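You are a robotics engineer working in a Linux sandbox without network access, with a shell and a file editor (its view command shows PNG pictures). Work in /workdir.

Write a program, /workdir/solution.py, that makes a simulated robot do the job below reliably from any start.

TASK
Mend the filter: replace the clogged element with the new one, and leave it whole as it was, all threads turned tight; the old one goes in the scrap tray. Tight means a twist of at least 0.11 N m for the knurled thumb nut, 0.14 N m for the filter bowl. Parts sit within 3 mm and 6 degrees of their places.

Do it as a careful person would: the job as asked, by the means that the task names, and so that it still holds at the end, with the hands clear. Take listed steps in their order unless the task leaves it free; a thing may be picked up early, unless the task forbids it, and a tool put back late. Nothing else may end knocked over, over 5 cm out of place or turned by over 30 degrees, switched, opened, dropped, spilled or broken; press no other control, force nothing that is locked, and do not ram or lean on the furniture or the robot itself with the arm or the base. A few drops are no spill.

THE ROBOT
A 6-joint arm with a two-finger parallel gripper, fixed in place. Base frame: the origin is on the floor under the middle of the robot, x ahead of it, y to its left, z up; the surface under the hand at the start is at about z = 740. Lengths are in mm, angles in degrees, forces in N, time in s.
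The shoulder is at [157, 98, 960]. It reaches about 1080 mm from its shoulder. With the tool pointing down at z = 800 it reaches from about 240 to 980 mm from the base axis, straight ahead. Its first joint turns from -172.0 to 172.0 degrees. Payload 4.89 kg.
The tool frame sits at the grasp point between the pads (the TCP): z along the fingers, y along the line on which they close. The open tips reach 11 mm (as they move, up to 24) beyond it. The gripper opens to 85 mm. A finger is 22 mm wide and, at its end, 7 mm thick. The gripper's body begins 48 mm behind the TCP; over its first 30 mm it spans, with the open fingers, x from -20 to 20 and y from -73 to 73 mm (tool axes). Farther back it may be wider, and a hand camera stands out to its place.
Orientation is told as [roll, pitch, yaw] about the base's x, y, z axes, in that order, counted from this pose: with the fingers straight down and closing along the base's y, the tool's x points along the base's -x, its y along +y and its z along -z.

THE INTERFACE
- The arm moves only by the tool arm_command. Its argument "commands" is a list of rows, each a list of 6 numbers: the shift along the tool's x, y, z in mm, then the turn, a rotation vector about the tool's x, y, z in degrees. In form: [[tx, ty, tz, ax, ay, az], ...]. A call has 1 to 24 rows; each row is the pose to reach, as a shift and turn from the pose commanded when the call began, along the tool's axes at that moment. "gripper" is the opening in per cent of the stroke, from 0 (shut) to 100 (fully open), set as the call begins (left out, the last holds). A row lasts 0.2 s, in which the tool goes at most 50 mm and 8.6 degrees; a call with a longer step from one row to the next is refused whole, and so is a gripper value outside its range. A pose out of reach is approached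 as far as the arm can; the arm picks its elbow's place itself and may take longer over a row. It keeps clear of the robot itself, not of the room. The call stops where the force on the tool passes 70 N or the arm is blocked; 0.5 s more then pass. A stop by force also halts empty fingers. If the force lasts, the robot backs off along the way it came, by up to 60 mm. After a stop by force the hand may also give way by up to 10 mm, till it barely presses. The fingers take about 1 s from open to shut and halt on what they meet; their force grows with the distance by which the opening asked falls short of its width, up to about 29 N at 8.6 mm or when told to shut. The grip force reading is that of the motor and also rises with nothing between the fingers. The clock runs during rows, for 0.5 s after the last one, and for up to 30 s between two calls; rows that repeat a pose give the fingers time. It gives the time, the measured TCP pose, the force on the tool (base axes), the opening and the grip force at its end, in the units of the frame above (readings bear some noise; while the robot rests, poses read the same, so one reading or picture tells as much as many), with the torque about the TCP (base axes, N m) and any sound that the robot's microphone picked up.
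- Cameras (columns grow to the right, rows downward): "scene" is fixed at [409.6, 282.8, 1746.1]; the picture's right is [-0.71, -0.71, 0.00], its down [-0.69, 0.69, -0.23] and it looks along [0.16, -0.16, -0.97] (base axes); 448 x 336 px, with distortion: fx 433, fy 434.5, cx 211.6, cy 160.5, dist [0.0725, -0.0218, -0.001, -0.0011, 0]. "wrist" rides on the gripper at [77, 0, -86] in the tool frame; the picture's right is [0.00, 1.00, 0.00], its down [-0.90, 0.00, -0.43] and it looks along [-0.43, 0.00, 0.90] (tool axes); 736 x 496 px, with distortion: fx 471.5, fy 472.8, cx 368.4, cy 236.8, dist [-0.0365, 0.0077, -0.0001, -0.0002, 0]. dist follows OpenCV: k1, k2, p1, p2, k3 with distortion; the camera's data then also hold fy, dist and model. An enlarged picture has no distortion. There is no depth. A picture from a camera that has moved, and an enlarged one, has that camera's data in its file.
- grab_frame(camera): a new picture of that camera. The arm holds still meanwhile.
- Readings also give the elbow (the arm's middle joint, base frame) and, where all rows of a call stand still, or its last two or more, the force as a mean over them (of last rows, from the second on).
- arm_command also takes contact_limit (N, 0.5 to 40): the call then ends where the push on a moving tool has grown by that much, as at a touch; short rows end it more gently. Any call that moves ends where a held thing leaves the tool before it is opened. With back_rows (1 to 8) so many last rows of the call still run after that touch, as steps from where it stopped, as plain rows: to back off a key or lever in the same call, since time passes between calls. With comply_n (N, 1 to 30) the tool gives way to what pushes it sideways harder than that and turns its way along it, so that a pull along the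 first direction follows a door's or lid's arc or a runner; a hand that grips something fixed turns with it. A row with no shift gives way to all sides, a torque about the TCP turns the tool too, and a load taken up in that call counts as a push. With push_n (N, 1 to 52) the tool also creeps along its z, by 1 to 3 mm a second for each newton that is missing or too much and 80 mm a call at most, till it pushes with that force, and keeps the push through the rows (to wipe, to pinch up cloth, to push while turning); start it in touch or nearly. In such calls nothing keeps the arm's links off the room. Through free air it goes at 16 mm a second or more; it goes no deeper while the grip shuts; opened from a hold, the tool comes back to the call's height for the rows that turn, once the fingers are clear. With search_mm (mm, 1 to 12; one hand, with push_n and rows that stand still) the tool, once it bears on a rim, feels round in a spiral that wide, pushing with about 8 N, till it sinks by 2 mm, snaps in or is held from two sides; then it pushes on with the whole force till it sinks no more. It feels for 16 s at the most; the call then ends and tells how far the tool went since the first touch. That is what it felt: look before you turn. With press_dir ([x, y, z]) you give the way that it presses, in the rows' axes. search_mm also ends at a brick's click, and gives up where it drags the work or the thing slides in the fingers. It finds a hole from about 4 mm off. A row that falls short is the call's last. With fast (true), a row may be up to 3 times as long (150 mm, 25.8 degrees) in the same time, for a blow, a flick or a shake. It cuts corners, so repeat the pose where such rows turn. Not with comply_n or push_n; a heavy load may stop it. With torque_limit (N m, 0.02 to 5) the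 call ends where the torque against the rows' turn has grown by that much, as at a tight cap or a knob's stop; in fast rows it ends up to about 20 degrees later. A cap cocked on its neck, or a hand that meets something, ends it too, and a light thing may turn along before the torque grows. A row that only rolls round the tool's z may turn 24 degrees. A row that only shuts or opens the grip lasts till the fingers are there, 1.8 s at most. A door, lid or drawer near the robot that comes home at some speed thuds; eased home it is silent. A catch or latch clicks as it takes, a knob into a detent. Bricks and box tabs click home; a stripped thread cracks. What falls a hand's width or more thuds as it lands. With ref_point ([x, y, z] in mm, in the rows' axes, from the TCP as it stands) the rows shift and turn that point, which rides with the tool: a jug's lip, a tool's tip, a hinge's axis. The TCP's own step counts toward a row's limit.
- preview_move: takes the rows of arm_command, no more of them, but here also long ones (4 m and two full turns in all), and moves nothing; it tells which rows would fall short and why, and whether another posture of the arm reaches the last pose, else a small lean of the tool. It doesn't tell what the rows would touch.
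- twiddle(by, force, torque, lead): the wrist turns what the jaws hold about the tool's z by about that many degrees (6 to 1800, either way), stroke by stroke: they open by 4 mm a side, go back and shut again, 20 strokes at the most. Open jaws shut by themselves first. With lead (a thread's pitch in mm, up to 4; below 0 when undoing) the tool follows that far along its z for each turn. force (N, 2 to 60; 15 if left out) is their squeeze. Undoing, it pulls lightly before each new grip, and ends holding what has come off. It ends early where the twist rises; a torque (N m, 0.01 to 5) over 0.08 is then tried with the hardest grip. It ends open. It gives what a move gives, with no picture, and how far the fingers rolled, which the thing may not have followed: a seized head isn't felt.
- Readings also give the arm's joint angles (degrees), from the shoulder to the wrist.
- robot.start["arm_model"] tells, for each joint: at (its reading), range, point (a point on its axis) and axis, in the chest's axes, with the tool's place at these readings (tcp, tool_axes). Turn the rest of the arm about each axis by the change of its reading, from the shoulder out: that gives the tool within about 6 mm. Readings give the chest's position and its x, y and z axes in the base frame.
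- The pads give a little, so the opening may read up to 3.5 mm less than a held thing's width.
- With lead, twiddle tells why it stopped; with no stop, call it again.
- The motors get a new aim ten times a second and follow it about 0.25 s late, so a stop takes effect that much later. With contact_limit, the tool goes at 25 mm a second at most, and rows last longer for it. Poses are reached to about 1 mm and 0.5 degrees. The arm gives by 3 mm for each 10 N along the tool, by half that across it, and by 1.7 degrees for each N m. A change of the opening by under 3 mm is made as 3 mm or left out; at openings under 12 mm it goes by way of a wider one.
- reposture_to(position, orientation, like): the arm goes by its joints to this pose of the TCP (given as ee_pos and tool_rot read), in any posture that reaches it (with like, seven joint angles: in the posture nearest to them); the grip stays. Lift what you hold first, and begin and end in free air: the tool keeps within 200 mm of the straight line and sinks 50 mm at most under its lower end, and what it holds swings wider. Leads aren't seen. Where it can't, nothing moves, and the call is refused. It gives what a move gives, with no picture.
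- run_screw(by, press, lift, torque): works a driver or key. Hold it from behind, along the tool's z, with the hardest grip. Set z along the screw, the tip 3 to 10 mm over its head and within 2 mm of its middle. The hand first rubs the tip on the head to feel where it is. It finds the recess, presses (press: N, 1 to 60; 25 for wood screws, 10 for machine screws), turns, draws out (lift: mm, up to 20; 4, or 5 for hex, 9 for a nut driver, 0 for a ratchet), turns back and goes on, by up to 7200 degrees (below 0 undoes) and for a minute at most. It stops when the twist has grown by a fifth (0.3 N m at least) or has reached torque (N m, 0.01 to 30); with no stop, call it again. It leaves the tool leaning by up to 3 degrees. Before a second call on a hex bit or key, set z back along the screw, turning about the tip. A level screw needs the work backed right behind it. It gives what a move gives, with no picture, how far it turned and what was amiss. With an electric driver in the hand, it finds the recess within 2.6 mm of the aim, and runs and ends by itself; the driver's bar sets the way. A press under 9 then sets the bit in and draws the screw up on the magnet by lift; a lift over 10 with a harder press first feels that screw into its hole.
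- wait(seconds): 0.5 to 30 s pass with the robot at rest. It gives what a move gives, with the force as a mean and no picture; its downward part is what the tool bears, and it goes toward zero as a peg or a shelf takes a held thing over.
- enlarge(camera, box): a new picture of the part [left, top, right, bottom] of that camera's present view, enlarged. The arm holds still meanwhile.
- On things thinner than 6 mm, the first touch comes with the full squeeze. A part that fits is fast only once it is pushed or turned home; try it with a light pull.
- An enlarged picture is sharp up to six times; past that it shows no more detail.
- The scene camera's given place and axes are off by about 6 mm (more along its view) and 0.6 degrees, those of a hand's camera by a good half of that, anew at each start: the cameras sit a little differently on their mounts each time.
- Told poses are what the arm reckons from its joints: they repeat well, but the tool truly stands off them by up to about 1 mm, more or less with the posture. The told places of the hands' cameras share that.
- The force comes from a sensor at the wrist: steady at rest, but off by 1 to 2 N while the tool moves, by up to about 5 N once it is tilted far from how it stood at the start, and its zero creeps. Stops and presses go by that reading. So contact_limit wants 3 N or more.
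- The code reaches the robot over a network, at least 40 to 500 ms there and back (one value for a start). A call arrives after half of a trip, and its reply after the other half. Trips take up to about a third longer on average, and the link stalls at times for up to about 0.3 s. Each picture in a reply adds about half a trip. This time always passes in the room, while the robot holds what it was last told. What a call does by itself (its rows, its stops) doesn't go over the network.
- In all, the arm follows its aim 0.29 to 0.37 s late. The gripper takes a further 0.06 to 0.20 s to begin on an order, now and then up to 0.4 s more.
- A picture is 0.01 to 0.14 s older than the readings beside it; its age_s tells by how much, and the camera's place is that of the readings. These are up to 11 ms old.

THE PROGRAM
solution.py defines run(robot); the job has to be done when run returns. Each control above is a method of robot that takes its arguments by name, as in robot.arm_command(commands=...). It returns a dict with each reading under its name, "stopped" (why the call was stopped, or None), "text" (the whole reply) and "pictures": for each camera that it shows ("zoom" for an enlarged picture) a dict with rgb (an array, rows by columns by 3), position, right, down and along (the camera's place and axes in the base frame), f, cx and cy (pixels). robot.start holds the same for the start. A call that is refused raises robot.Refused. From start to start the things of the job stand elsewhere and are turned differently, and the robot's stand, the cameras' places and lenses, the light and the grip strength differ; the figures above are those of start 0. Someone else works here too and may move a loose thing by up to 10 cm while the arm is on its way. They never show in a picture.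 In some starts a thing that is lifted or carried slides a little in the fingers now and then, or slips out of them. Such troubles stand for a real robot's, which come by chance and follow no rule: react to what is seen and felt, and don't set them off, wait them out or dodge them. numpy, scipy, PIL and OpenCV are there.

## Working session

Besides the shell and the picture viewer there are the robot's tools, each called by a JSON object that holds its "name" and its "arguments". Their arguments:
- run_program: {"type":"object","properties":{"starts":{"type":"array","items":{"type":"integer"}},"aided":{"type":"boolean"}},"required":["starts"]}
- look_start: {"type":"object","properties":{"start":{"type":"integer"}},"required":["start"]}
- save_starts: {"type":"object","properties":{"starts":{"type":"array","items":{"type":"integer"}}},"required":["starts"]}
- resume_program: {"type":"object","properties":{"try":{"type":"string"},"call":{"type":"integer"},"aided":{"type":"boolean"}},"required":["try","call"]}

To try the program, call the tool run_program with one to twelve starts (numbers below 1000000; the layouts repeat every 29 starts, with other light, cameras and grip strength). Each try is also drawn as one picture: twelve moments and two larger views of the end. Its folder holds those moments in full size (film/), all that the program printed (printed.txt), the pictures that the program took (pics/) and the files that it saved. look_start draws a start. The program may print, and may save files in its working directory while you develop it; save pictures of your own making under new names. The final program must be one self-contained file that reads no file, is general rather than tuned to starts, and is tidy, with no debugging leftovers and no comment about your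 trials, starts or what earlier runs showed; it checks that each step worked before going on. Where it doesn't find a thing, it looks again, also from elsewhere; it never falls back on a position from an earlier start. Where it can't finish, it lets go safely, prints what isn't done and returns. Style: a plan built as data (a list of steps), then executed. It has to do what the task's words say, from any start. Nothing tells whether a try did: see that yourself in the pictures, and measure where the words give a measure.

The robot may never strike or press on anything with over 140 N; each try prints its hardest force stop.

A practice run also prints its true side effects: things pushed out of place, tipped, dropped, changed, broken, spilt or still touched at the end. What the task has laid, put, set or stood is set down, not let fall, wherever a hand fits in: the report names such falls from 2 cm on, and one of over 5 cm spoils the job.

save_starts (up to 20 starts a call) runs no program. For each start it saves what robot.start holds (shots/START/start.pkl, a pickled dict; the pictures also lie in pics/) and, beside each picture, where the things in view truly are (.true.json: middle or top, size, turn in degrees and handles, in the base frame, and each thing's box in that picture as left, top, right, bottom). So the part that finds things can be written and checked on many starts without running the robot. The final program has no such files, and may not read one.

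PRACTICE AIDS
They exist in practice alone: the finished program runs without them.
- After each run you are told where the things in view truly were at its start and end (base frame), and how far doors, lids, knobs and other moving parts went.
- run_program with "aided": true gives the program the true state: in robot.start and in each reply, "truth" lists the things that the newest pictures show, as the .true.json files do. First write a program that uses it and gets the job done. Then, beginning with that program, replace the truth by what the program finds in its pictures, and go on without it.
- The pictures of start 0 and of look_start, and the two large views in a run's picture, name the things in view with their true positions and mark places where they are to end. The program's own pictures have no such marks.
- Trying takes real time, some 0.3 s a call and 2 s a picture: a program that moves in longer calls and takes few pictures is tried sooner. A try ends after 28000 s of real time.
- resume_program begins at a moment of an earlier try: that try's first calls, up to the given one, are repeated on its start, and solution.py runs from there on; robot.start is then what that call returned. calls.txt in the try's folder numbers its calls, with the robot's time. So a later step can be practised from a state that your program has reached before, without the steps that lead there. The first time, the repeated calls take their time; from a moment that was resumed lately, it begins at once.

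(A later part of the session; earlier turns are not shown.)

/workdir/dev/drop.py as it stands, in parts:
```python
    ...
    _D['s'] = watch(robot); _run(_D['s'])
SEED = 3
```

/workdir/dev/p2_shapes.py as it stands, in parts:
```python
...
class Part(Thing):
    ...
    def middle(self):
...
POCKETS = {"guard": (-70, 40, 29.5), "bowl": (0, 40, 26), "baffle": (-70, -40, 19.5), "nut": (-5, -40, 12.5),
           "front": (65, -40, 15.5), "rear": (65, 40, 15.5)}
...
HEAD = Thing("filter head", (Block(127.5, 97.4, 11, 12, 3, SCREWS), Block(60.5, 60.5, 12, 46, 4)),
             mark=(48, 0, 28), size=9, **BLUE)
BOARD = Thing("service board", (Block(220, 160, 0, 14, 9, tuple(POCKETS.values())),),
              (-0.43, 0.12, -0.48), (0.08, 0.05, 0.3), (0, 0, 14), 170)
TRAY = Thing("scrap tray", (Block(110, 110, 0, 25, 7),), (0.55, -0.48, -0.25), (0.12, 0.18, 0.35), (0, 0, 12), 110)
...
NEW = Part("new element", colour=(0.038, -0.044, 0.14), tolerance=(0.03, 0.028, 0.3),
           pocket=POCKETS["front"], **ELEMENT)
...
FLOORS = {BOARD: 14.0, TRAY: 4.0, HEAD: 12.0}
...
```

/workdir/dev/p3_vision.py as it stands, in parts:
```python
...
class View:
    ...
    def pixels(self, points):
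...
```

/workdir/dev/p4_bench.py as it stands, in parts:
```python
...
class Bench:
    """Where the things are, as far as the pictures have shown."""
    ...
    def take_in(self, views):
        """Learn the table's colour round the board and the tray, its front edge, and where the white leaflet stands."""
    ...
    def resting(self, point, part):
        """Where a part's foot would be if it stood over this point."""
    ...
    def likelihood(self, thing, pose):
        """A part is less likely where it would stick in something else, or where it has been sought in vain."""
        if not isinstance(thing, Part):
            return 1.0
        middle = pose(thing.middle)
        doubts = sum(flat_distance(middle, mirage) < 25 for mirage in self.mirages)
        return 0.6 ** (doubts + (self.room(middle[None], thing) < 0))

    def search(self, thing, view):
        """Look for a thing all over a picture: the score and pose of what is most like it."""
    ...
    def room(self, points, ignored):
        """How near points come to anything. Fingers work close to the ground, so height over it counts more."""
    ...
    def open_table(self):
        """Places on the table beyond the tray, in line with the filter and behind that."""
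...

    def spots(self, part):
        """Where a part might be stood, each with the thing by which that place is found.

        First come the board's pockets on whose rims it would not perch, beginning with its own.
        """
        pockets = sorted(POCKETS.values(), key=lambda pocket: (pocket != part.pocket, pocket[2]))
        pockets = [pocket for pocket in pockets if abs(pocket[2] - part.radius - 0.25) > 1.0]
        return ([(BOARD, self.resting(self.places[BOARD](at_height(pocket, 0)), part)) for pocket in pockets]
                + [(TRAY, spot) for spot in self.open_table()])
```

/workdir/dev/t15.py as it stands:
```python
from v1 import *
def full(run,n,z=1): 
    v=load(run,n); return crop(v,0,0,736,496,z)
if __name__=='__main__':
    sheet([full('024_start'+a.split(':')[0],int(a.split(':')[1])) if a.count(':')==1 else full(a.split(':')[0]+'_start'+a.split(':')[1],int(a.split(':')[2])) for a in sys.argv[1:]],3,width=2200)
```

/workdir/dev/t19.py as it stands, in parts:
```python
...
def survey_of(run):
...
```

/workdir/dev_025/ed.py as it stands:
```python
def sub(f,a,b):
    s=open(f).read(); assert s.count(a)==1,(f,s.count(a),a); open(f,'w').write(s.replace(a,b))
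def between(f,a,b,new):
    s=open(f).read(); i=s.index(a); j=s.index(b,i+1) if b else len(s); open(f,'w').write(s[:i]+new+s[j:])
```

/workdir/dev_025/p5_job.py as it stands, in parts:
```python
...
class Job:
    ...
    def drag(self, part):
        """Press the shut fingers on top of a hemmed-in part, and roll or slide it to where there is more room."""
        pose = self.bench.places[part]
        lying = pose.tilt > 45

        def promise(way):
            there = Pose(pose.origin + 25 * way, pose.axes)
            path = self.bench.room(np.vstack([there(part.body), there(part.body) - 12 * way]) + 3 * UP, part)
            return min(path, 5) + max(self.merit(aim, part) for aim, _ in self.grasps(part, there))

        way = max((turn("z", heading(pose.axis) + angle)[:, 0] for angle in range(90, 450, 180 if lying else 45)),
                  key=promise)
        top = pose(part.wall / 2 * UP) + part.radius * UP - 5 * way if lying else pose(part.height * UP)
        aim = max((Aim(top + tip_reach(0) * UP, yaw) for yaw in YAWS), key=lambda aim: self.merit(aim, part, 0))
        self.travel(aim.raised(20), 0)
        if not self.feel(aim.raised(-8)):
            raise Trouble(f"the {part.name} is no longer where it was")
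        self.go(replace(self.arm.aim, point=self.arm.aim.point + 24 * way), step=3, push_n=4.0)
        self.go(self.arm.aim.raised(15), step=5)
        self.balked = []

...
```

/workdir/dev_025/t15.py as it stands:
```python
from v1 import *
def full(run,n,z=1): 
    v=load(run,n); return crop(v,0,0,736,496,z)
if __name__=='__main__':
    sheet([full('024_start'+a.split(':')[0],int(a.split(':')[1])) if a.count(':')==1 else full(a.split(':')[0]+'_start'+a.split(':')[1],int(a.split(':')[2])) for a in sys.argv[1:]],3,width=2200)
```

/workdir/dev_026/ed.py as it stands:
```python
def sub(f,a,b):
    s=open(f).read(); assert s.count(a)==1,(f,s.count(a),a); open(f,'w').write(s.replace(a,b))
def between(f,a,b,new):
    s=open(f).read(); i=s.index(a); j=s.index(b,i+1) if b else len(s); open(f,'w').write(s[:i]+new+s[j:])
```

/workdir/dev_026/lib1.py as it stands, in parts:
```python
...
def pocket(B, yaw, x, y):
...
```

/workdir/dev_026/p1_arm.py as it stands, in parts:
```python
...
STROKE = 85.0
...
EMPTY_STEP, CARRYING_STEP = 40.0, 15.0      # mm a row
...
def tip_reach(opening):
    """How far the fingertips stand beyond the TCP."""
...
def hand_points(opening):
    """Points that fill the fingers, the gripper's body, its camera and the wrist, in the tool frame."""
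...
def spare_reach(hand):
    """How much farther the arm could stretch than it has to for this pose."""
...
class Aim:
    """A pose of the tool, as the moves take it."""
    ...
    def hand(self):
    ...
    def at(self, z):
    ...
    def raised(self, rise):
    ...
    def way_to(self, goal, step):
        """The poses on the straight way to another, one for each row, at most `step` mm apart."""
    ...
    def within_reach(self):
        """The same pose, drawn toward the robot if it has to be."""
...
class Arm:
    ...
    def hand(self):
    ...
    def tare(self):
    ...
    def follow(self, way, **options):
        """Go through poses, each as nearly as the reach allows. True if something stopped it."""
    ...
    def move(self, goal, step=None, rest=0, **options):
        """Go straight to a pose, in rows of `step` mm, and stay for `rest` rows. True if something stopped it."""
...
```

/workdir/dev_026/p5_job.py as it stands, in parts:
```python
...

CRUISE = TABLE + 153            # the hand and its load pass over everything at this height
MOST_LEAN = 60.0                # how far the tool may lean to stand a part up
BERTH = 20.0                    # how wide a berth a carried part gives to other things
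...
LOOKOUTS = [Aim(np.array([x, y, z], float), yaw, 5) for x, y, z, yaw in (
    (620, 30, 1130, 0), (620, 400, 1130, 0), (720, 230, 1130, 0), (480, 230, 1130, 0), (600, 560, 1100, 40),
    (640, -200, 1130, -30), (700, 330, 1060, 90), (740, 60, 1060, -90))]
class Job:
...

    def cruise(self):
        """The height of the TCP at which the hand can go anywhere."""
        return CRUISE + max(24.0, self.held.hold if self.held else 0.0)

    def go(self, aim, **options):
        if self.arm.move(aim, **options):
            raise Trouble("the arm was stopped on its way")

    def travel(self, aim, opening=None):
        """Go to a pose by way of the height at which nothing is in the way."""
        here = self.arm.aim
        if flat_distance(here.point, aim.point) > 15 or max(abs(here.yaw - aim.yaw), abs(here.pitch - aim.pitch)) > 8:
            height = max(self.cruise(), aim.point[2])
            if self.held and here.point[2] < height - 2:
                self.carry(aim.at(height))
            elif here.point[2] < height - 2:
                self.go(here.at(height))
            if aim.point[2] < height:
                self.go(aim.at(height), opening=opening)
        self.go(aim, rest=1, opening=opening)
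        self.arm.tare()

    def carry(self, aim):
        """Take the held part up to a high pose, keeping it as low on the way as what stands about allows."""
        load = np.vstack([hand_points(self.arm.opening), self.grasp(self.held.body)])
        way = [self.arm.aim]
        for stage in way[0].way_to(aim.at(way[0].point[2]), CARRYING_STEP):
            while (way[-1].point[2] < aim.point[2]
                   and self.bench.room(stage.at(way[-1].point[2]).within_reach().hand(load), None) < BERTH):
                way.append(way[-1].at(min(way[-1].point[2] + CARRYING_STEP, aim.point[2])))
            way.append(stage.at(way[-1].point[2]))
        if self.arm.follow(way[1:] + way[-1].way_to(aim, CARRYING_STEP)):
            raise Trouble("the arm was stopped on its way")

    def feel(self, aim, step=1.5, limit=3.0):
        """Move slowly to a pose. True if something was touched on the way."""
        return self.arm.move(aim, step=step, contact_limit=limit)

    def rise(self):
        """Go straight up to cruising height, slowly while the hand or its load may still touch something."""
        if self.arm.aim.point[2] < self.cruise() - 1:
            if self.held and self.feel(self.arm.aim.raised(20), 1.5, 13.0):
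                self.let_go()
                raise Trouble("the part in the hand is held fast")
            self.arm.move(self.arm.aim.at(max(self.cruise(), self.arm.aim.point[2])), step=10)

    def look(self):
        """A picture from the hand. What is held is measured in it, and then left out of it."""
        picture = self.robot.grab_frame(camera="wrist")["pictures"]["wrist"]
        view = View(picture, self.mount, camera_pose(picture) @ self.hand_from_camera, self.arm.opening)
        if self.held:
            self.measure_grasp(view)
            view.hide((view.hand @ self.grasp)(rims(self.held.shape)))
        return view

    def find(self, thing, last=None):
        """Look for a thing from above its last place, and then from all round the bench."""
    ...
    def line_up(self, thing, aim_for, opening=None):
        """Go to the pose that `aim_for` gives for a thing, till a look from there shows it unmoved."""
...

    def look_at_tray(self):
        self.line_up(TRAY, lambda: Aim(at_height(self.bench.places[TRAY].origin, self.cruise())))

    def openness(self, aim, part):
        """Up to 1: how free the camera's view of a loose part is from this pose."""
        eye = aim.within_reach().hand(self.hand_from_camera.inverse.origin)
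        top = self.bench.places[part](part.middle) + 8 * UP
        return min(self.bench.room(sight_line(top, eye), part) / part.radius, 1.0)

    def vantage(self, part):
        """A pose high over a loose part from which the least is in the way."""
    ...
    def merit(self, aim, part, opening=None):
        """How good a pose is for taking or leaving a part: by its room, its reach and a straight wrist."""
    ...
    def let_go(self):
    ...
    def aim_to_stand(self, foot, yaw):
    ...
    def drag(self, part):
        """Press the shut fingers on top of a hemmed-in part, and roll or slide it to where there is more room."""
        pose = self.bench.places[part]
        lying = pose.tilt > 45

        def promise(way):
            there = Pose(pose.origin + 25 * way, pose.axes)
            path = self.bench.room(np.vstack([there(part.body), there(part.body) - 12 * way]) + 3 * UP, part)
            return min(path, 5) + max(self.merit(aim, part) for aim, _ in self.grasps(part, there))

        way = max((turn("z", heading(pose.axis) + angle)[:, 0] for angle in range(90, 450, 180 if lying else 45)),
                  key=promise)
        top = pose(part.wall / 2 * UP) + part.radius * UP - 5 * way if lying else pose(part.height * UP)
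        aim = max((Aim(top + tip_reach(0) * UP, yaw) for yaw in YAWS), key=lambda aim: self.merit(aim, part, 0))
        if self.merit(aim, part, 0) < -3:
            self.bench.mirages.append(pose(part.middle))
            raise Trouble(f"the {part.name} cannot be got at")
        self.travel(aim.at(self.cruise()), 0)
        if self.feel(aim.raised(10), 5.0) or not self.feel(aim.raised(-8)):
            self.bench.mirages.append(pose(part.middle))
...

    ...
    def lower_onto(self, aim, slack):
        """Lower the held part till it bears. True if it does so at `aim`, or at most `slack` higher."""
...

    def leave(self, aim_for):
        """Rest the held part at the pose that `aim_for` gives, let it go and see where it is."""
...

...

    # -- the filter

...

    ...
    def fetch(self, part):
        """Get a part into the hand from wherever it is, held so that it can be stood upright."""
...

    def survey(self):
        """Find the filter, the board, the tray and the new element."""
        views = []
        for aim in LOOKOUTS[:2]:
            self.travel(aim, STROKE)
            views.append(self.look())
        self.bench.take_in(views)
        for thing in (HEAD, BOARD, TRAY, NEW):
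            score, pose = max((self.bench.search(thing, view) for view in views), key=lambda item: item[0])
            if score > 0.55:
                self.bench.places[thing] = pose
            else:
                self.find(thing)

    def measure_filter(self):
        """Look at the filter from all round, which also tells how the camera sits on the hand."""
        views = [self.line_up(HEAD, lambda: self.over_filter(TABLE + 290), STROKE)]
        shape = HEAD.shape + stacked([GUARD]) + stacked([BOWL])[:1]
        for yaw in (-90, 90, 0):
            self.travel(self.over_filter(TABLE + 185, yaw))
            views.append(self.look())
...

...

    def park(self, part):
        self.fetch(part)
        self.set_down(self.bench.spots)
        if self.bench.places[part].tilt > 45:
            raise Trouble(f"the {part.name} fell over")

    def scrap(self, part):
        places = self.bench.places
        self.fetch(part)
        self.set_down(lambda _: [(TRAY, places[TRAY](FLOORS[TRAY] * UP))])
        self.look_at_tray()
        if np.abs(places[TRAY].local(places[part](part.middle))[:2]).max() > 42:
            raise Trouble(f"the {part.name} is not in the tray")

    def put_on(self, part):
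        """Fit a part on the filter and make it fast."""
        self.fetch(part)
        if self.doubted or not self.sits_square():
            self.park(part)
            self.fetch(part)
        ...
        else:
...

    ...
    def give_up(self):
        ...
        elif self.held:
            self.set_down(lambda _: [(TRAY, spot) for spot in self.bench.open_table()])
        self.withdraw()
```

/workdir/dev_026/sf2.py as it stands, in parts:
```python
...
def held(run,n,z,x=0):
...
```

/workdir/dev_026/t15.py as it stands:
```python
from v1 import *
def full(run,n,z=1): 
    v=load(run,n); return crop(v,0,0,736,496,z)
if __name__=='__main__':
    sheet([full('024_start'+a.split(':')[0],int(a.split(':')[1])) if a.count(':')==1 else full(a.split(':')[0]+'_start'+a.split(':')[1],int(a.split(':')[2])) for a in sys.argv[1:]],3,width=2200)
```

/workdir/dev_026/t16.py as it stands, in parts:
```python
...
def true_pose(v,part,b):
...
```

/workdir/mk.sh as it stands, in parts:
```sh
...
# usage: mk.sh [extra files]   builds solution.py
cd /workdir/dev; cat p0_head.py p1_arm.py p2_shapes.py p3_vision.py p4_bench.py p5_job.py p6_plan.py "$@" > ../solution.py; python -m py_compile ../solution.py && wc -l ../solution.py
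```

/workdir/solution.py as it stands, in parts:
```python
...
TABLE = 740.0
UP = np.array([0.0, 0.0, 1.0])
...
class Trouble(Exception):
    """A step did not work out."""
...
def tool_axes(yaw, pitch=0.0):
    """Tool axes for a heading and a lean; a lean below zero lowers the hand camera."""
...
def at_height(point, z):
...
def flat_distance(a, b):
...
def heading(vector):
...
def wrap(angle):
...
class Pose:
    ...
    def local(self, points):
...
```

```bash
cd /workdir/dev; cat > e6.py <<'EOF'
from ed import *
J='p5_job.py'; B='p4_bench.py'; S='p2_shapes.py'; V='p3_vision.py'; A='p1_arm.py'
sub(B,'''        doubts = sum(flat_distance(middle, mirage) < 25 for mirage in self.mirages)
        return 0.6 ** (doubts + (self.room(middle[None], thing) < 0))
''','''        in_vain = any(flat_distance(middle, mirage) < 25 for mirage in self.mirages)
        return (0.6 if in_vain else 1.0) * (0.6 if self.room(middle[None], thing) < 0 else 1.0)
''')
between(B,'    def spots(self, part):',None,'''    def spots(self, part):
        """Where a part might be stood: first the board's pockets on whose rims it would not perch, its own foremost."""
        pockets = sorted(POCKETS.values(), key=lambda pocket: (pocket != part.pocket, pocket[2]))
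        pockets = [pocket for pocket in pockets if abs(pocket[2] - part.radius - 0.25) > 1.0]
        return [self.resting(self.places[BOARD](at_height(pocket, 0)), part) for pocket in pockets] + self.open_table()
''')
sub(J,'''CRUISE = TABLE + 153            # the hand and its load pass over everything at this height
''','''CRUISE = TABLE + 177            # with the TCP at this height the empty hand passes over everything
LOW = TABLE + 36                # a part is carried no lower than this
''')
between(J,'    def cruise(self):','    def look(self):','''    def go(self, aim, **options):
        if self.arm.move(aim, **options):
            raise Trouble("the arm was stopped on its way")

    def feel(self, aim, step=1.5, limit=3.0):
        """Move slowly to a pose. True if something was touched on the way."""
        return self.arm.move(aim, step=step, contact_limit=limit)

    def travel(self, aim, opening=None):
        """Go to a pose over whatever is in the way, and come down on it with care."""
        here = self.arm.aim
        if flat_distance(here.point, aim.point) > 15 or max(abs(here.yaw - aim.yaw), abs(here.pitch - aim.pitch)) > 8:
            if self.held:
                self.carry(aim)
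            else:
                self.rise()
                self.go(aim.at(max(CRUISE, aim.point[2])), opening=opening)
        sinking = aim.point[2] < min(self.arm.aim.point[2], CRUISE) - 12
        self.go(aim, rest=1, opening=opening, **{"contact_limit": 12.0} if sinking else {})
        self.arm.tare()

    def carry(self, aim):
        """Take the held part over a pose, rising as late and sinking as early as what stands about allows."""
        here = self.arm.aim
        load = np.vstack([hand_points(self.arm.opening), self.grasp(self.held.body)])

        def least_height(stage):
            stage = stage.raised(LOW - stage.hand(load)[:, 2].min())
            while (stage.point[2] < CRUISE + self.held.hold
                   and self.bench.room(stage.within_reach().hand(load), None) < BERTH):
                stage = stage.raised(8)
            return stage.point[2]

        stages = [here] + here.way_to(aim.at(here.point[2]), CARRYING_STEP)
        needed = np.array([here.point[2], *map(least_height, stages), aim.point[2]])
        heights = np.minimum(np.maximum.accumulate(needed), np.maximum.accumulate(needed[::-1])[::-1])
        way = [here]
        for stage, z in zip(stages, heights[1:]):
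            way += way[-1].way_to(stage.at(z), 1.2 * CARRYING_STEP)
        if self.arm.follow(way[1:]):
            raise Trouble("the arm was stopped on its way")

    def rise(self):
        """Take the empty hand straight up to cruising height, or lift a held part gently off what it rests on."""
        here = self.arm.aim
        if not self.held:
            if here.point[2] < CRUISE - 2:
                self.arm.move(here.at(CRUISE), step=12)
        elif self.feel(here.raised(20), 1.5, 13.0):
            self.let_go()
            raise Trouble("the part in the hand is held fast")

''')
between(J,'    def look_at_tray(self):','    def openness','''    def look_over(self, thing):
        self.line_up(thing, lambda: Aim(at_height(self.bench.places[thing].origin + [25, 0, 0], TABLE + 220)), STROKE)

''')
s=open(J).read().replace('self.cruise()','CRUISE'); open(J,'w').write(s)
between(J,'    def leave(self, aim_for):','    # -- the filter','''    def overhang(self, aim):
        """How far the fingers reach below the held part in this pose."""
        part, fingers = (aim.hand(points)[:, 2].min()
                         for points in (self.grasp(self.held.body), hand_points(self.arm.opening)))
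        return max(part - fingers, 0.0)

    def leave(self, aim_for):
        """Rest the held part at the pose that `aim_for` gives, let it go and see where it is."""
        part = self.held
        self.travel(aim_for().raised(24 + self.overhang(aim_for())))
        self.look()
        aim = aim_for()
        self.go(aim.raised(16 + self.overhang(aim)))
        if not self.lower_onto(aim, (6.0 if self.plain else 20.0) + self.overhang(aim)):
            raise Trouble(f"the {part.name} meets something above its place")
        self.bench.places[part] = self.let_go()
        self.rise()
        self.line_up(part, lambda: self.vantage(part))

    def lay_down(self):
        """Lay the held part on the open table with its top toward the robot, where it can be stood up."""
        part = self.held
        spot = max(self.bench.open_table(), key=lambda spot: min(self.bench.room(spot[None] + 25 * UP, part), 90))

        def aim_for():
            pitch = self.lean - np.copysign(90, self.lean)
            yaw = np.clip(wrap(heading(-spot) - heading(tool_axes(0, pitch) @ self.grasp.axis)), -135, 135)
            return Aim(spot + part.radius * UP - tool_axes(yaw, pitch) @ self.grasp(part.middle), yaw, pitch)

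        self.leave(aim_for)

    def set_down(self, spots):
        """Stand the held part on the first of the spots that has room for it and the hand, and is within reach."""
        part, options = self.held, []
        overhang = self.overhang(self.aim_to_stand(spots[0], 0))
        for foot in spots:
            merits = [self.merit(self.aim_to_stand(foot + overhang * UP, yaw), part) for yaw in YAWS]
            apart = self.bench.room(foot + part.body + 10 * UP, part) - 6 - 0.2 * part.height
            near = spare_reach(Aim(foot + part.hold * UP).hand) + 4
            options.append((min(max(merits), apart, near), foot, YAWS[np.argmax(merits)]))
            if options[-1][0] > 4:
                break
        _, foot, yaw = max(options, key=lambda option: option[0])
        self.leave(lambda: self.aim_to_stand(foot, yaw))

''')
between(J,'    def survey(self):','    def measure_filter','''    def survey(self):
        """Find the board and the tray, learn the table round them, and find the filter and the new element."""
        def locate(*things):
            for thing in things:
                score, pose = max((self.bench.search(thing, view) for view in views), key=lambda item: item[0])
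                if score > 0.55:
                    self.bench.places[thing] = pose
                else:
                    self.find(thing)

        views = []
        for aim in LOOKOUTS[:2]:
            self.travel(aim, STROKE)
            views.append(self.look())
        self.bench.table_colour = np.median(np.vstack([view.rgb[view.free > 0] for view in views]), 0)
        locate(BOARD, TRAY)
        self.bench.take_in(views)
        locate(HEAD, NEW)

''')
between(J,'    def park(self, part):','    def put_on','''    def park(self, part):
        if self.held is None:
            self.look_over(BOARD)
        self.fetch(part)
        self.set_down(self.bench.spots(part))
        if self.bench.places[part].tilt > 45:
            raise Trouble(f"the {part.name} fell over")

    def scrap(self, part):
        places = self.bench.places
        if self.held is None:
            self.look_over(TRAY)
        self.fetch(part)
        self.set_down([places[TRAY](FLOORS[TRAY] * UP)])
        self.look_over(TRAY)
        if np.abs(places[TRAY].local(places[part](part.middle))[:2]).max() > 42:
            raise Trouble(f"the {part.name} is not in the tray")

''')
sub(J,'self.set_down(lambda _: [(TRAY, spot) for spot in self.bench.open_table()])','self.set_down(self.bench.open_table())')
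# drag: lean, table edge
sub(J,'''            return min(path, 5) + max(''','''            inland = self.bench.edge.local(there(part.middle))[0] - 40
            return min(path, inland, 5) + max(''')
sub(J,'''        aim = max((Aim(top + tip_reach(0) * UP, yaw) for yaw in YAWS), key=lambda aim: self.merit(aim, part, 0))
''','''        aim = max((Aim(top - tip_reach(0) * tool_axes(yaw, pitch)[:, 2], yaw, pitch)
                   for yaw in YAWS for pitch in (0, 20)), key=lambda aim: self.merit(aim, part, 0) - aim.pitch / 5)
''')
sub(J,'''        self.travel(aim.at(CRUISE), 0)
        if self.feel(aim.raised(10), 5.0) or not self.feel(aim.raised(-8)):
''','''        self.travel(aim.raised(20), 0)
        if not self.feel(aim.raised(-8)):
''')
EOF
python e6.py; grep -n "CRUISE" p5_job.py; ../mk.sh spy.py; python -m pyflakes ../solution.py 2>/dev/null | head; sed -n '/def drag/,/def make_room/p;/def recover/,/# -- the steps/p' p5_job.py
```

```text
5:CRUISE = TABLE + 177            # with the TCP at this height the empty hand passes over everything
48:                self.go(aim.at(max(CRUISE, aim.point[2])), opening=opening)
49:        sinking = aim.point[2] < min(self.arm.aim.point[2], CRUISE) - 12
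60:            while (stage.point[2] < CRUISE + self.held.hold
78:            if here.point[2] < CRUISE - 2:
79:                self.arm.move(here.at(CRUISE), step=12)
135:        point = at_height(self.bench.places[part](part.middle), CRUISE)
144:        reach = min(spare_reach(aim.hand) + 4, spare_reach(aim.at(CRUISE).hand) + 50)
397:        self.line_up(HEAD, lambda: self.over_filter(CRUISE + 8), part.gape)
490:        view = self.line_up(HEAD, lambda: self.over_filter(CRUISE + 8), STROKE)
1647 ../solution.py
    def drag(self, part):
        """Press the shut fingers on top of a hemmed-in part, and roll or slide it to where there is more room."""
        pose = self.bench.places[part]
        lying = pose.tilt > 45

        def promise(way):
            there = Pose(pose.origin + 25 * way, pose.axes)
            path = self.bench.room(np.vstack([there(part.body), there(part.body) - 12 * way]) + 3 * UP, part)
            inland = self.bench.edge.local(there(part.middle))[0] - 40
            return min(path, inland, 5) + max(self.merit(aim, part) for aim, _ in self.grasps(part, there))

        way = max((turn("z", heading(pose.axis) + angle)[:, 0] for angle in range(90, 450, 180 if lying else 45)),
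                  key=promise)
        top = pose(part.wall / 2 * UP) + part.radius * UP - 5 * way if lying else pose(part.height * UP)
        aim = max((Aim(top - tip_reach(0) * tool_axes(yaw, pitch)[:, 2], yaw, pitch)
                   for yaw in YAWS for pitch in (0, 20)), key=lambda aim: self.merit(aim, part, 0) - aim.pitch / 5)
        if self.merit(aim, part, 0) < -3:
            self.bench.mirages.append(pose(part.middle))
            raise Trouble(f"the {part.name} cannot be got at")
        self.travel(aim.raised(20), 0)
        if not self.feel(aim.raised(-8)):
            self.bench.mirages.append(pose(part.middle))
            raise Trouble(f"the {part.name} is not where it seemed to be")
        self.go(replace(self.arm.aim, point=self.arm.aim.point + 24 * way), step=3, push_n=4.0)
        self.go(self.arm.aim.raised(15), step=5)
        self.balked = []
        self.find(part, pose)

    def make_room(self, part):
    def recover(self, trouble, part=None):
        """Get the hand into the clear after a trouble, and find out where the step's part now is."""
        if isinstance(trouble, Slipped) and self.held:
            where, part, self.held = self.held_pose().origin, self.held, None
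            self.bench.places[part] = Pose(self.bench.resting(where, part))
            self.robot.wait(seconds=2.0)
        elif not self.held:
            self.arm.grip(min(self.arm.opening + 10, STROKE))
        self.rise()
        if part is None or self.held:
            return
        if part in self.bench.fitted:
            self.bench.fitted.remove(part)
        last = self.bench.places.pop(part, None)
        by_filter = last is None or flat_distance(last.origin, self.bench.places[HEAD].origin) < 60
        if by_filter and self.shows_fitted(part, 14):
            self.bench.fitted.append(part)
        else:
            self.find(part, last or self.bench.places[HEAD])

    # -- the steps
```

```bash
cd /workdir/dev; python - <<'EOF'
from ed import *
sub('p5_job.py','''                self.go(aim.at(max(CRUISE, aim.point[2])), opening=opening)
''','''                if aim.point[2] < CRUISE:
                    self.go(aim.at(CRUISE), opening=opening)
''')
EOF
cat > t22.py <<'EOF'
from t16 import *
for r in sorted(glob.glob(f'../runs/{sys.argv[1]}_*')):
    run=r.split('/')[-1]
    ns=[int(f.split('snap_')[1][:3]) for f in sorted(glob.glob(r+'/snap_*_survey.pkl'))][:2]
    vs=[load(run,n) for n in ns]; T=vs[1].d['T']
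    b=Bench(); b.table_colour=np.median(np.vstack([view.rgb[view.free > 0] for view in vs]), 0)
    s=''
    for t,nm in ((BOARD,'filter service board'),(TRAY,'scrap tray'),(HEAD,'filter head'),(NEW,'new element')):
        if t is HEAD: b.take_in(vs)
        sc,p=max((b.search(t,v) for v in vs),key=lambda i:i[0]); b.places[t]=p
        s+=f" | {sc:.2f} {flat_distance(p(t.middle) if t is NEW else p.origin,T[nm]['centre']):3.0f}"
    print(run[1:],s)
EOF
python t22.py '02[35]' > /tmp/a.txt & python t22.py '02[67]'; wait; cat /tmp/a.txt
```

```text
26_start100  | 0.81   5 | 0.96   7 | 0.82   4 | 0.79   3
26_start101  | 0.74   2 | 0.95   3 | 0.85   3 | 0.97   4
26_start102  | 0.63   4 | 0.93   4 | 0.73   4 | 0.84   5
26_start103  | 0.75   6 | 0.98   6 | 0.77   9 | 0.86  10
26_start104  | 0.83   4 | 0.95   1 | 0.85   4 | 0.85   4
26_start105  | 0.77   6 | 0.99   6 | 0.83   3 | 0.97   4
26_start106  | 0.82   7 | 0.92  10 | 0.86   9 | 0.98  10
26_start107  | 0.83   6 | 0.96   3 | 0.89   4 | 0.98   5
26_start108  | 0.80   2 | 0.95   3 | 0.79   1 | 0.87   1
26_start109  | 0.80   3 | 0.96   3 | 0.83   3 | 0.98   3
26_start110  | 0.61   7 | 0.88  10 | 0.69   7 | 0.91   7
26_start111  | 0.76   4 | 0.95   2 | 0.80   5 | 0.78   6
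27_start112  | 0.78   3 | 0.96   6 | 0.86   3 | 0.97   3
27_start113  | 0.81   3 | 0.96   3 | 0.87   2 | 0.97   3
27_start114  | 0.81   3 | 0.97   6 | 0.79   3 | 0.97   3
27_start115  | 0.74   6 | 0.89   7 | 0.74   7 | 0.97   5
27_start116  | 0.81   4 | 0.98   5 | 0.87   4 | 0.99   4
27_start117  | 0.80   0 | 0.95   2 | 0.81   2 | 0.95   1
27_start118  | 0.83   4 | 0.99   5 | 0.86   4 | 0.98   5
27_start119  | 0.81   5 | 0.88  10 | 0.85   6 | 0.68   9
27_start120  | 0.72   1 | 0.87   6 | 0.75   1 | 0.63   4
27_start121  | 0.66   6 | 0.91   3 | 0.78   3 | 0.97   5
27_start122  | 0.70   6 | 0.94   7 | 0.74   6 | 0.94   8
27_start123  | 0.78   2 | 0.94   3 | 0.80   3 | 0.98   4Traceback (most recent call last):
  File "/workdir/dev/t22.py", line 11, in <module>
    s+=f" | {sc:.2f} {flat_distance(p(t.middle) if t is NEW else p.origin,T[nm]['centre']):3.0f}"
                                                                          ~^^^^
KeyError: 'filter service board'
```

```bash
cd /workdir/dev; sed -i "s/T\[nm\]\['centre'\])/T.get(nm,{'centre':p.origin})['centre'])/" t22.py; python t22.py '023' > /tmp/a.txt & python t22.py '025'; wait; cat /tmp/a.txt; sed -i 's/^SEED = 3/SEED = 4/' drop.py; ../mk.sh spy.py drop.py
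```

```text
25_start0  | 0.73   3 | 0.97   4 | 0.81   4 | 0.99   2
25_start1  | 0.73   2 | 0.88   6 | 0.76   4 | 0.97   3
25_start13  | 0.70   4 | 0.93   5 | 0.73   4 | 0.74   4
25_start15  | 0.84   3 | 0.97   8 | 0.80   4 | 0.73   4
25_start19  | 0.78   1 | 0.89   2 | 0.83   2 | 0.98   2
25_start26  | 0.68   3 | 0.93   2 | 0.82   2 | 0.41 224
25_start27  | 0.69   4 | 0.94   4 | 0.71   6 | 0.97   6
25_start28  | 0.67   5 | 0.92   3 | 0.75   7 | 0.96   3
25_start3  | 0.83   4 | 0.96   7 | 0.81   4 | 0.64   3
25_start5  | 0.71   5 | 0.97   7 | 0.82   2 | 0.97   5
25_start6  | 0.64   6 | 0.84   6 | 0.73   6 | 0.97   5
25_start7  | 0.79   1 | 0.95   2 | 0.83   1 | 0.98   1
23_start10  | 0.67   0 | 0.95   3 | 0.70   4 | 0.96   2
23_start11  | 0.76   3 | 0.95   4 | 0.79   5 | 0.97   3
23_start12  | 0.87   6 | 0.96   5 | 0.83   6 | 0.97   5
23_start18  | 0.76   2 | 0.97   2 | 0.83   2 | 0.97   2
23_start2  | 0.85   2 | 0.97   3 | 0.83   3 | 0.97   3
23_start20  | 0.80   1 | 0.96   2 | 0.88   1 | 0.97   1
23_start22  | 0.66   5 | 0.94   6 | 0.74   6 | 0.96   4
23_start23  | 0.79   1 | 0.92   5 | 0.76   1 | 0.96   1
23_start24  | 0.80   3 | 0.98   1 | 0.76   3 | 0.73   3
23_start25  | 0.82   5 | 0.97   7 | 0.83   5 | 0.98   6
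23_start4  | 0.77   4 | 0.92   3 | 0.80   2 | 0.61   5
23_start8  | 0.79   2 | 0.94   4 | 0.86   2 | 0.98   1
1674 ../solution.py
```

```bash
cd /workdir/dev; python - <<'EOF'
from t20 import *
for run in ('025_start26','023_start18','025_start15','027_start117'):
    b,vs,_=survey_of(run); v=vs[1]; print(run,b.table_colour)
    m,k,q=true_pose(v,NEW,b); t=v.d['T']['new element']; print(t['centre'],t['tilt'],m,b.score(NEW,q,v))
    c=v.pixels(np.array([t['centre']],float))[0].round().astype(int)
    px=v.rgb[c[1]-20:c[1]+20,c[0]-20:c[0]+20].reshape(-1,3); px=px[px[:,0]>b.table_colour[0]*0.9]; px=px[np.argsort(px.mean(1))]
    for p in px[np.linspace(0,len(px)-1,7).astype(int)]:
        r=np.log((p+6)/(b.table_colour+6)); print('  ',p.round(),np.round([r[0]-r[1],r[2]-r[1],r.mean()],3))
    print([ (round(s,2),p.origin.round()) for s,p in [b.search(NEW,v)]])
EOF
python t15.py 025:26:3 025:26:5 025:26:7
```

```text
025_start26 [145.95769 180.0949  206.34727]
[761.0, 517.0, 773.0] 0 0.9553274124091731 0.7642619299273385
   [132. 157. 163.] [ 0.039 -0.09  -0.153]
   [132. 169. 192.] [-0.032 -0.009 -0.074]
   [158. 189. 201.] [ 0.027 -0.073  0.034]
   [184. 216. 227.] [ 0.045 -0.084  0.163]
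   [206. 235. 242.] [ 0.071 -0.106  0.248]
   [213. 248. 251.] [ 0.057 -0.119  0.29 ]
   [224. 253. 254.] [ 0.086 -0.128  0.315]
[(0.25, array([895., 542., 754.]))]
023_start18 [189.1638  203.48312 212.78998]
[635.0, 319.0, 773.0] 0 0.9710974811005806 0.9710974811005806
   [171. 174. 174.] [ 0.057 -0.043 -0.149]
   [193. 210. 215.] [-0.011 -0.02   0.021]
   [216. 227. 231.] [ 0.023 -0.026  0.105]
   [239. 241. 241.] [ 0.061 -0.044  0.171]
   [246. 249. 250.] [ 0.06  -0.039  0.204]
   [251. 252. 252.] [ 0.065 -0.045  0.217]
   [253. 254. 254.] [ 0.068 -0.043  0.225]
[(0.97, array([635., 317., 754.]))]
025_start15 [166.32451 186.09225 204.57713]
[737.0, 415.0, 759.0] 0 0.8519708101016497 0.7369084462101982
   [150. 157. 161.] [ 0.061 -0.072 -0.165]
   [158. 175. 192.] [ 0.009 -0.003 -0.057]
   [162. 181. 197.] [ 0.002 -0.007 -0.031]
   [165. 185. 202.] [ 0.001 -0.007 -0.009]
   [182. 196. 208.] [ 0.034 -0.035  0.053]
   [218. 229. 237.] [ 0.061 -0.057  0.203]
   [236. 246. 250.] [ 0.069 -0.073  0.269]
[(0.74, array([737., 419., 740.]))]
027_start117 [155.0264  190.5082  210.57027]
[733.0, 416.0, 773.0] 0 0.953494993659853 0.953494993659853
   [141. 166. 172.] [ 0.038 -0.063 -0.141]
   [167. 195. 202.] [ 0.049 -0.062  0.019]
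   [180. 216. 228.] [ 0.022 -0.045  0.116]
   [200. 230. 239.] [ 0.064 -0.059  0.185]
   [205. 238. 248.] [ 0.053 -0.055  0.214]
   [208. 243. 251.] [ 0.047 -0.066  0.232]
   [215. 248. 253.] [ 0.059 -0.075  0.25 ]
[(0.95, array([734., 417., 754.]))]
```

View /workdir/pics/m.png

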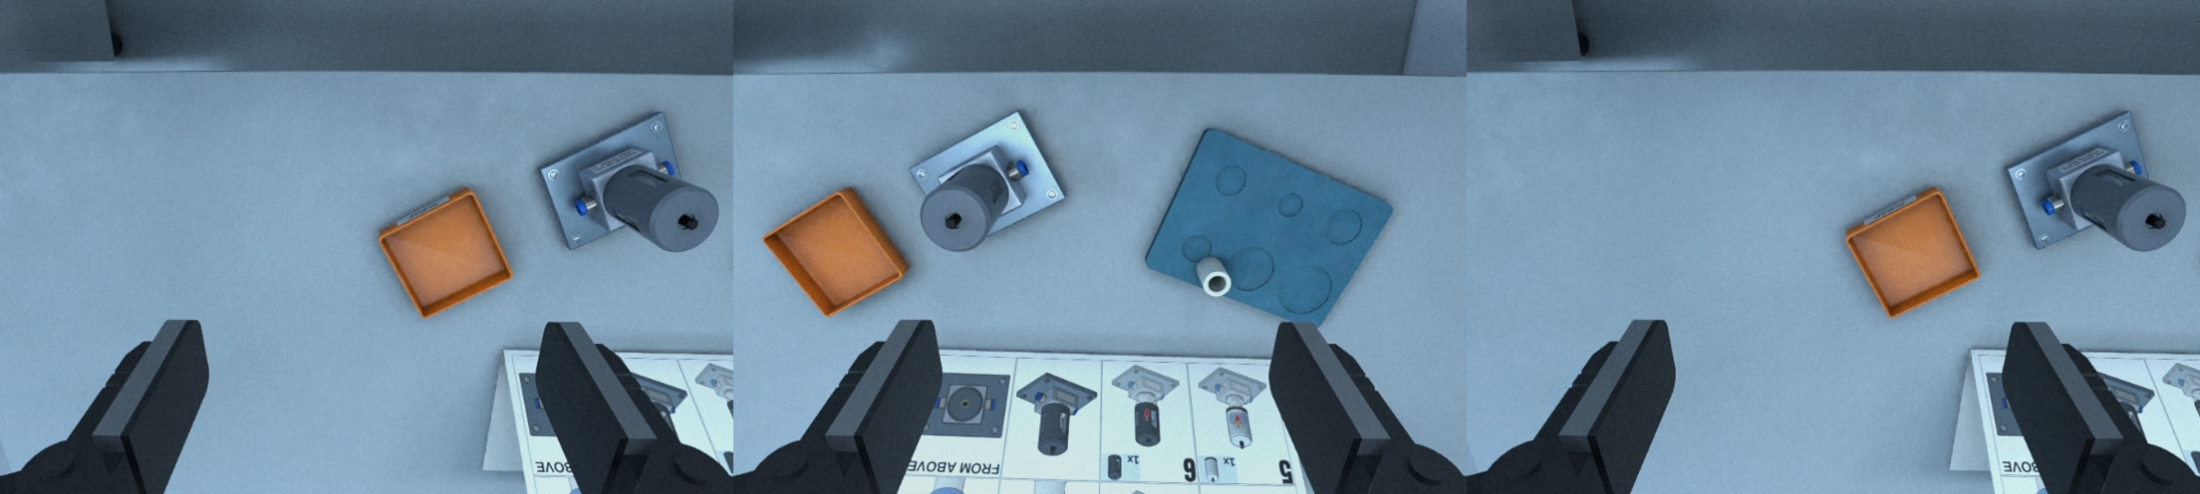

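```bash
cd /workdir; ls; ls dev; cat mk.sh; wc -l dev/p*.py
```

```text
__pycache__
dev
dev_020
dev_024
dev_025
dev_026
lay.py
lg.sh
lq.sh
mk.sh
pics
runs
shots
solution.py
start0
base.py
cam.py
data.py
drop.py
e1.py
e2.py
e3.py
e4.py
e5.py
e6.py
ed.py
lib1.py
mkres.py
mkset.py
mont.py
moved.py
off.py
p0_head.py
p1_arm.py
p2_shapes.py
p3_vision.py
p4_bench.py
p5_job.py
p6_plan.py
res.py
set.pkl
sf2.py
sf3.py
sf4.py
shapefit.py
slips.py
spy.py
stats.pkl
t0.py
t1.py
t10.py
t11.py
t12.py
t13.py
t14.py
t15.py
t16.py
t17.py
t18.pkl
t18.py
t19.py
t2.py
t20.py
t21.py
t22.py
t3.py
t4.py
t5.py
t6.py
t7.py
t8.py
t9.py
tv.py
v1.py
x1.py
#!/bin/bash
# usage: mk.sh [extra files]   builds solution.py
cd /workdir/dev; cat p0_head.py p1_arm.py p2_shapes.py p3_vision.py p4_bench.py p5_job.py p6_plan.py "$@" > ../solution.py; python -m py_compile ../solution.py && wc -l ../solution.py
   96 dev/p0_head.py
  187 dev/p1_arm.py
  202 dev/p2_shapes.py
  196 dev/p3_vision.py
  198 dev/p4_bench.py
  626 dev/p5_job.py
   46 dev/p6_plan.py
 1551 total
```

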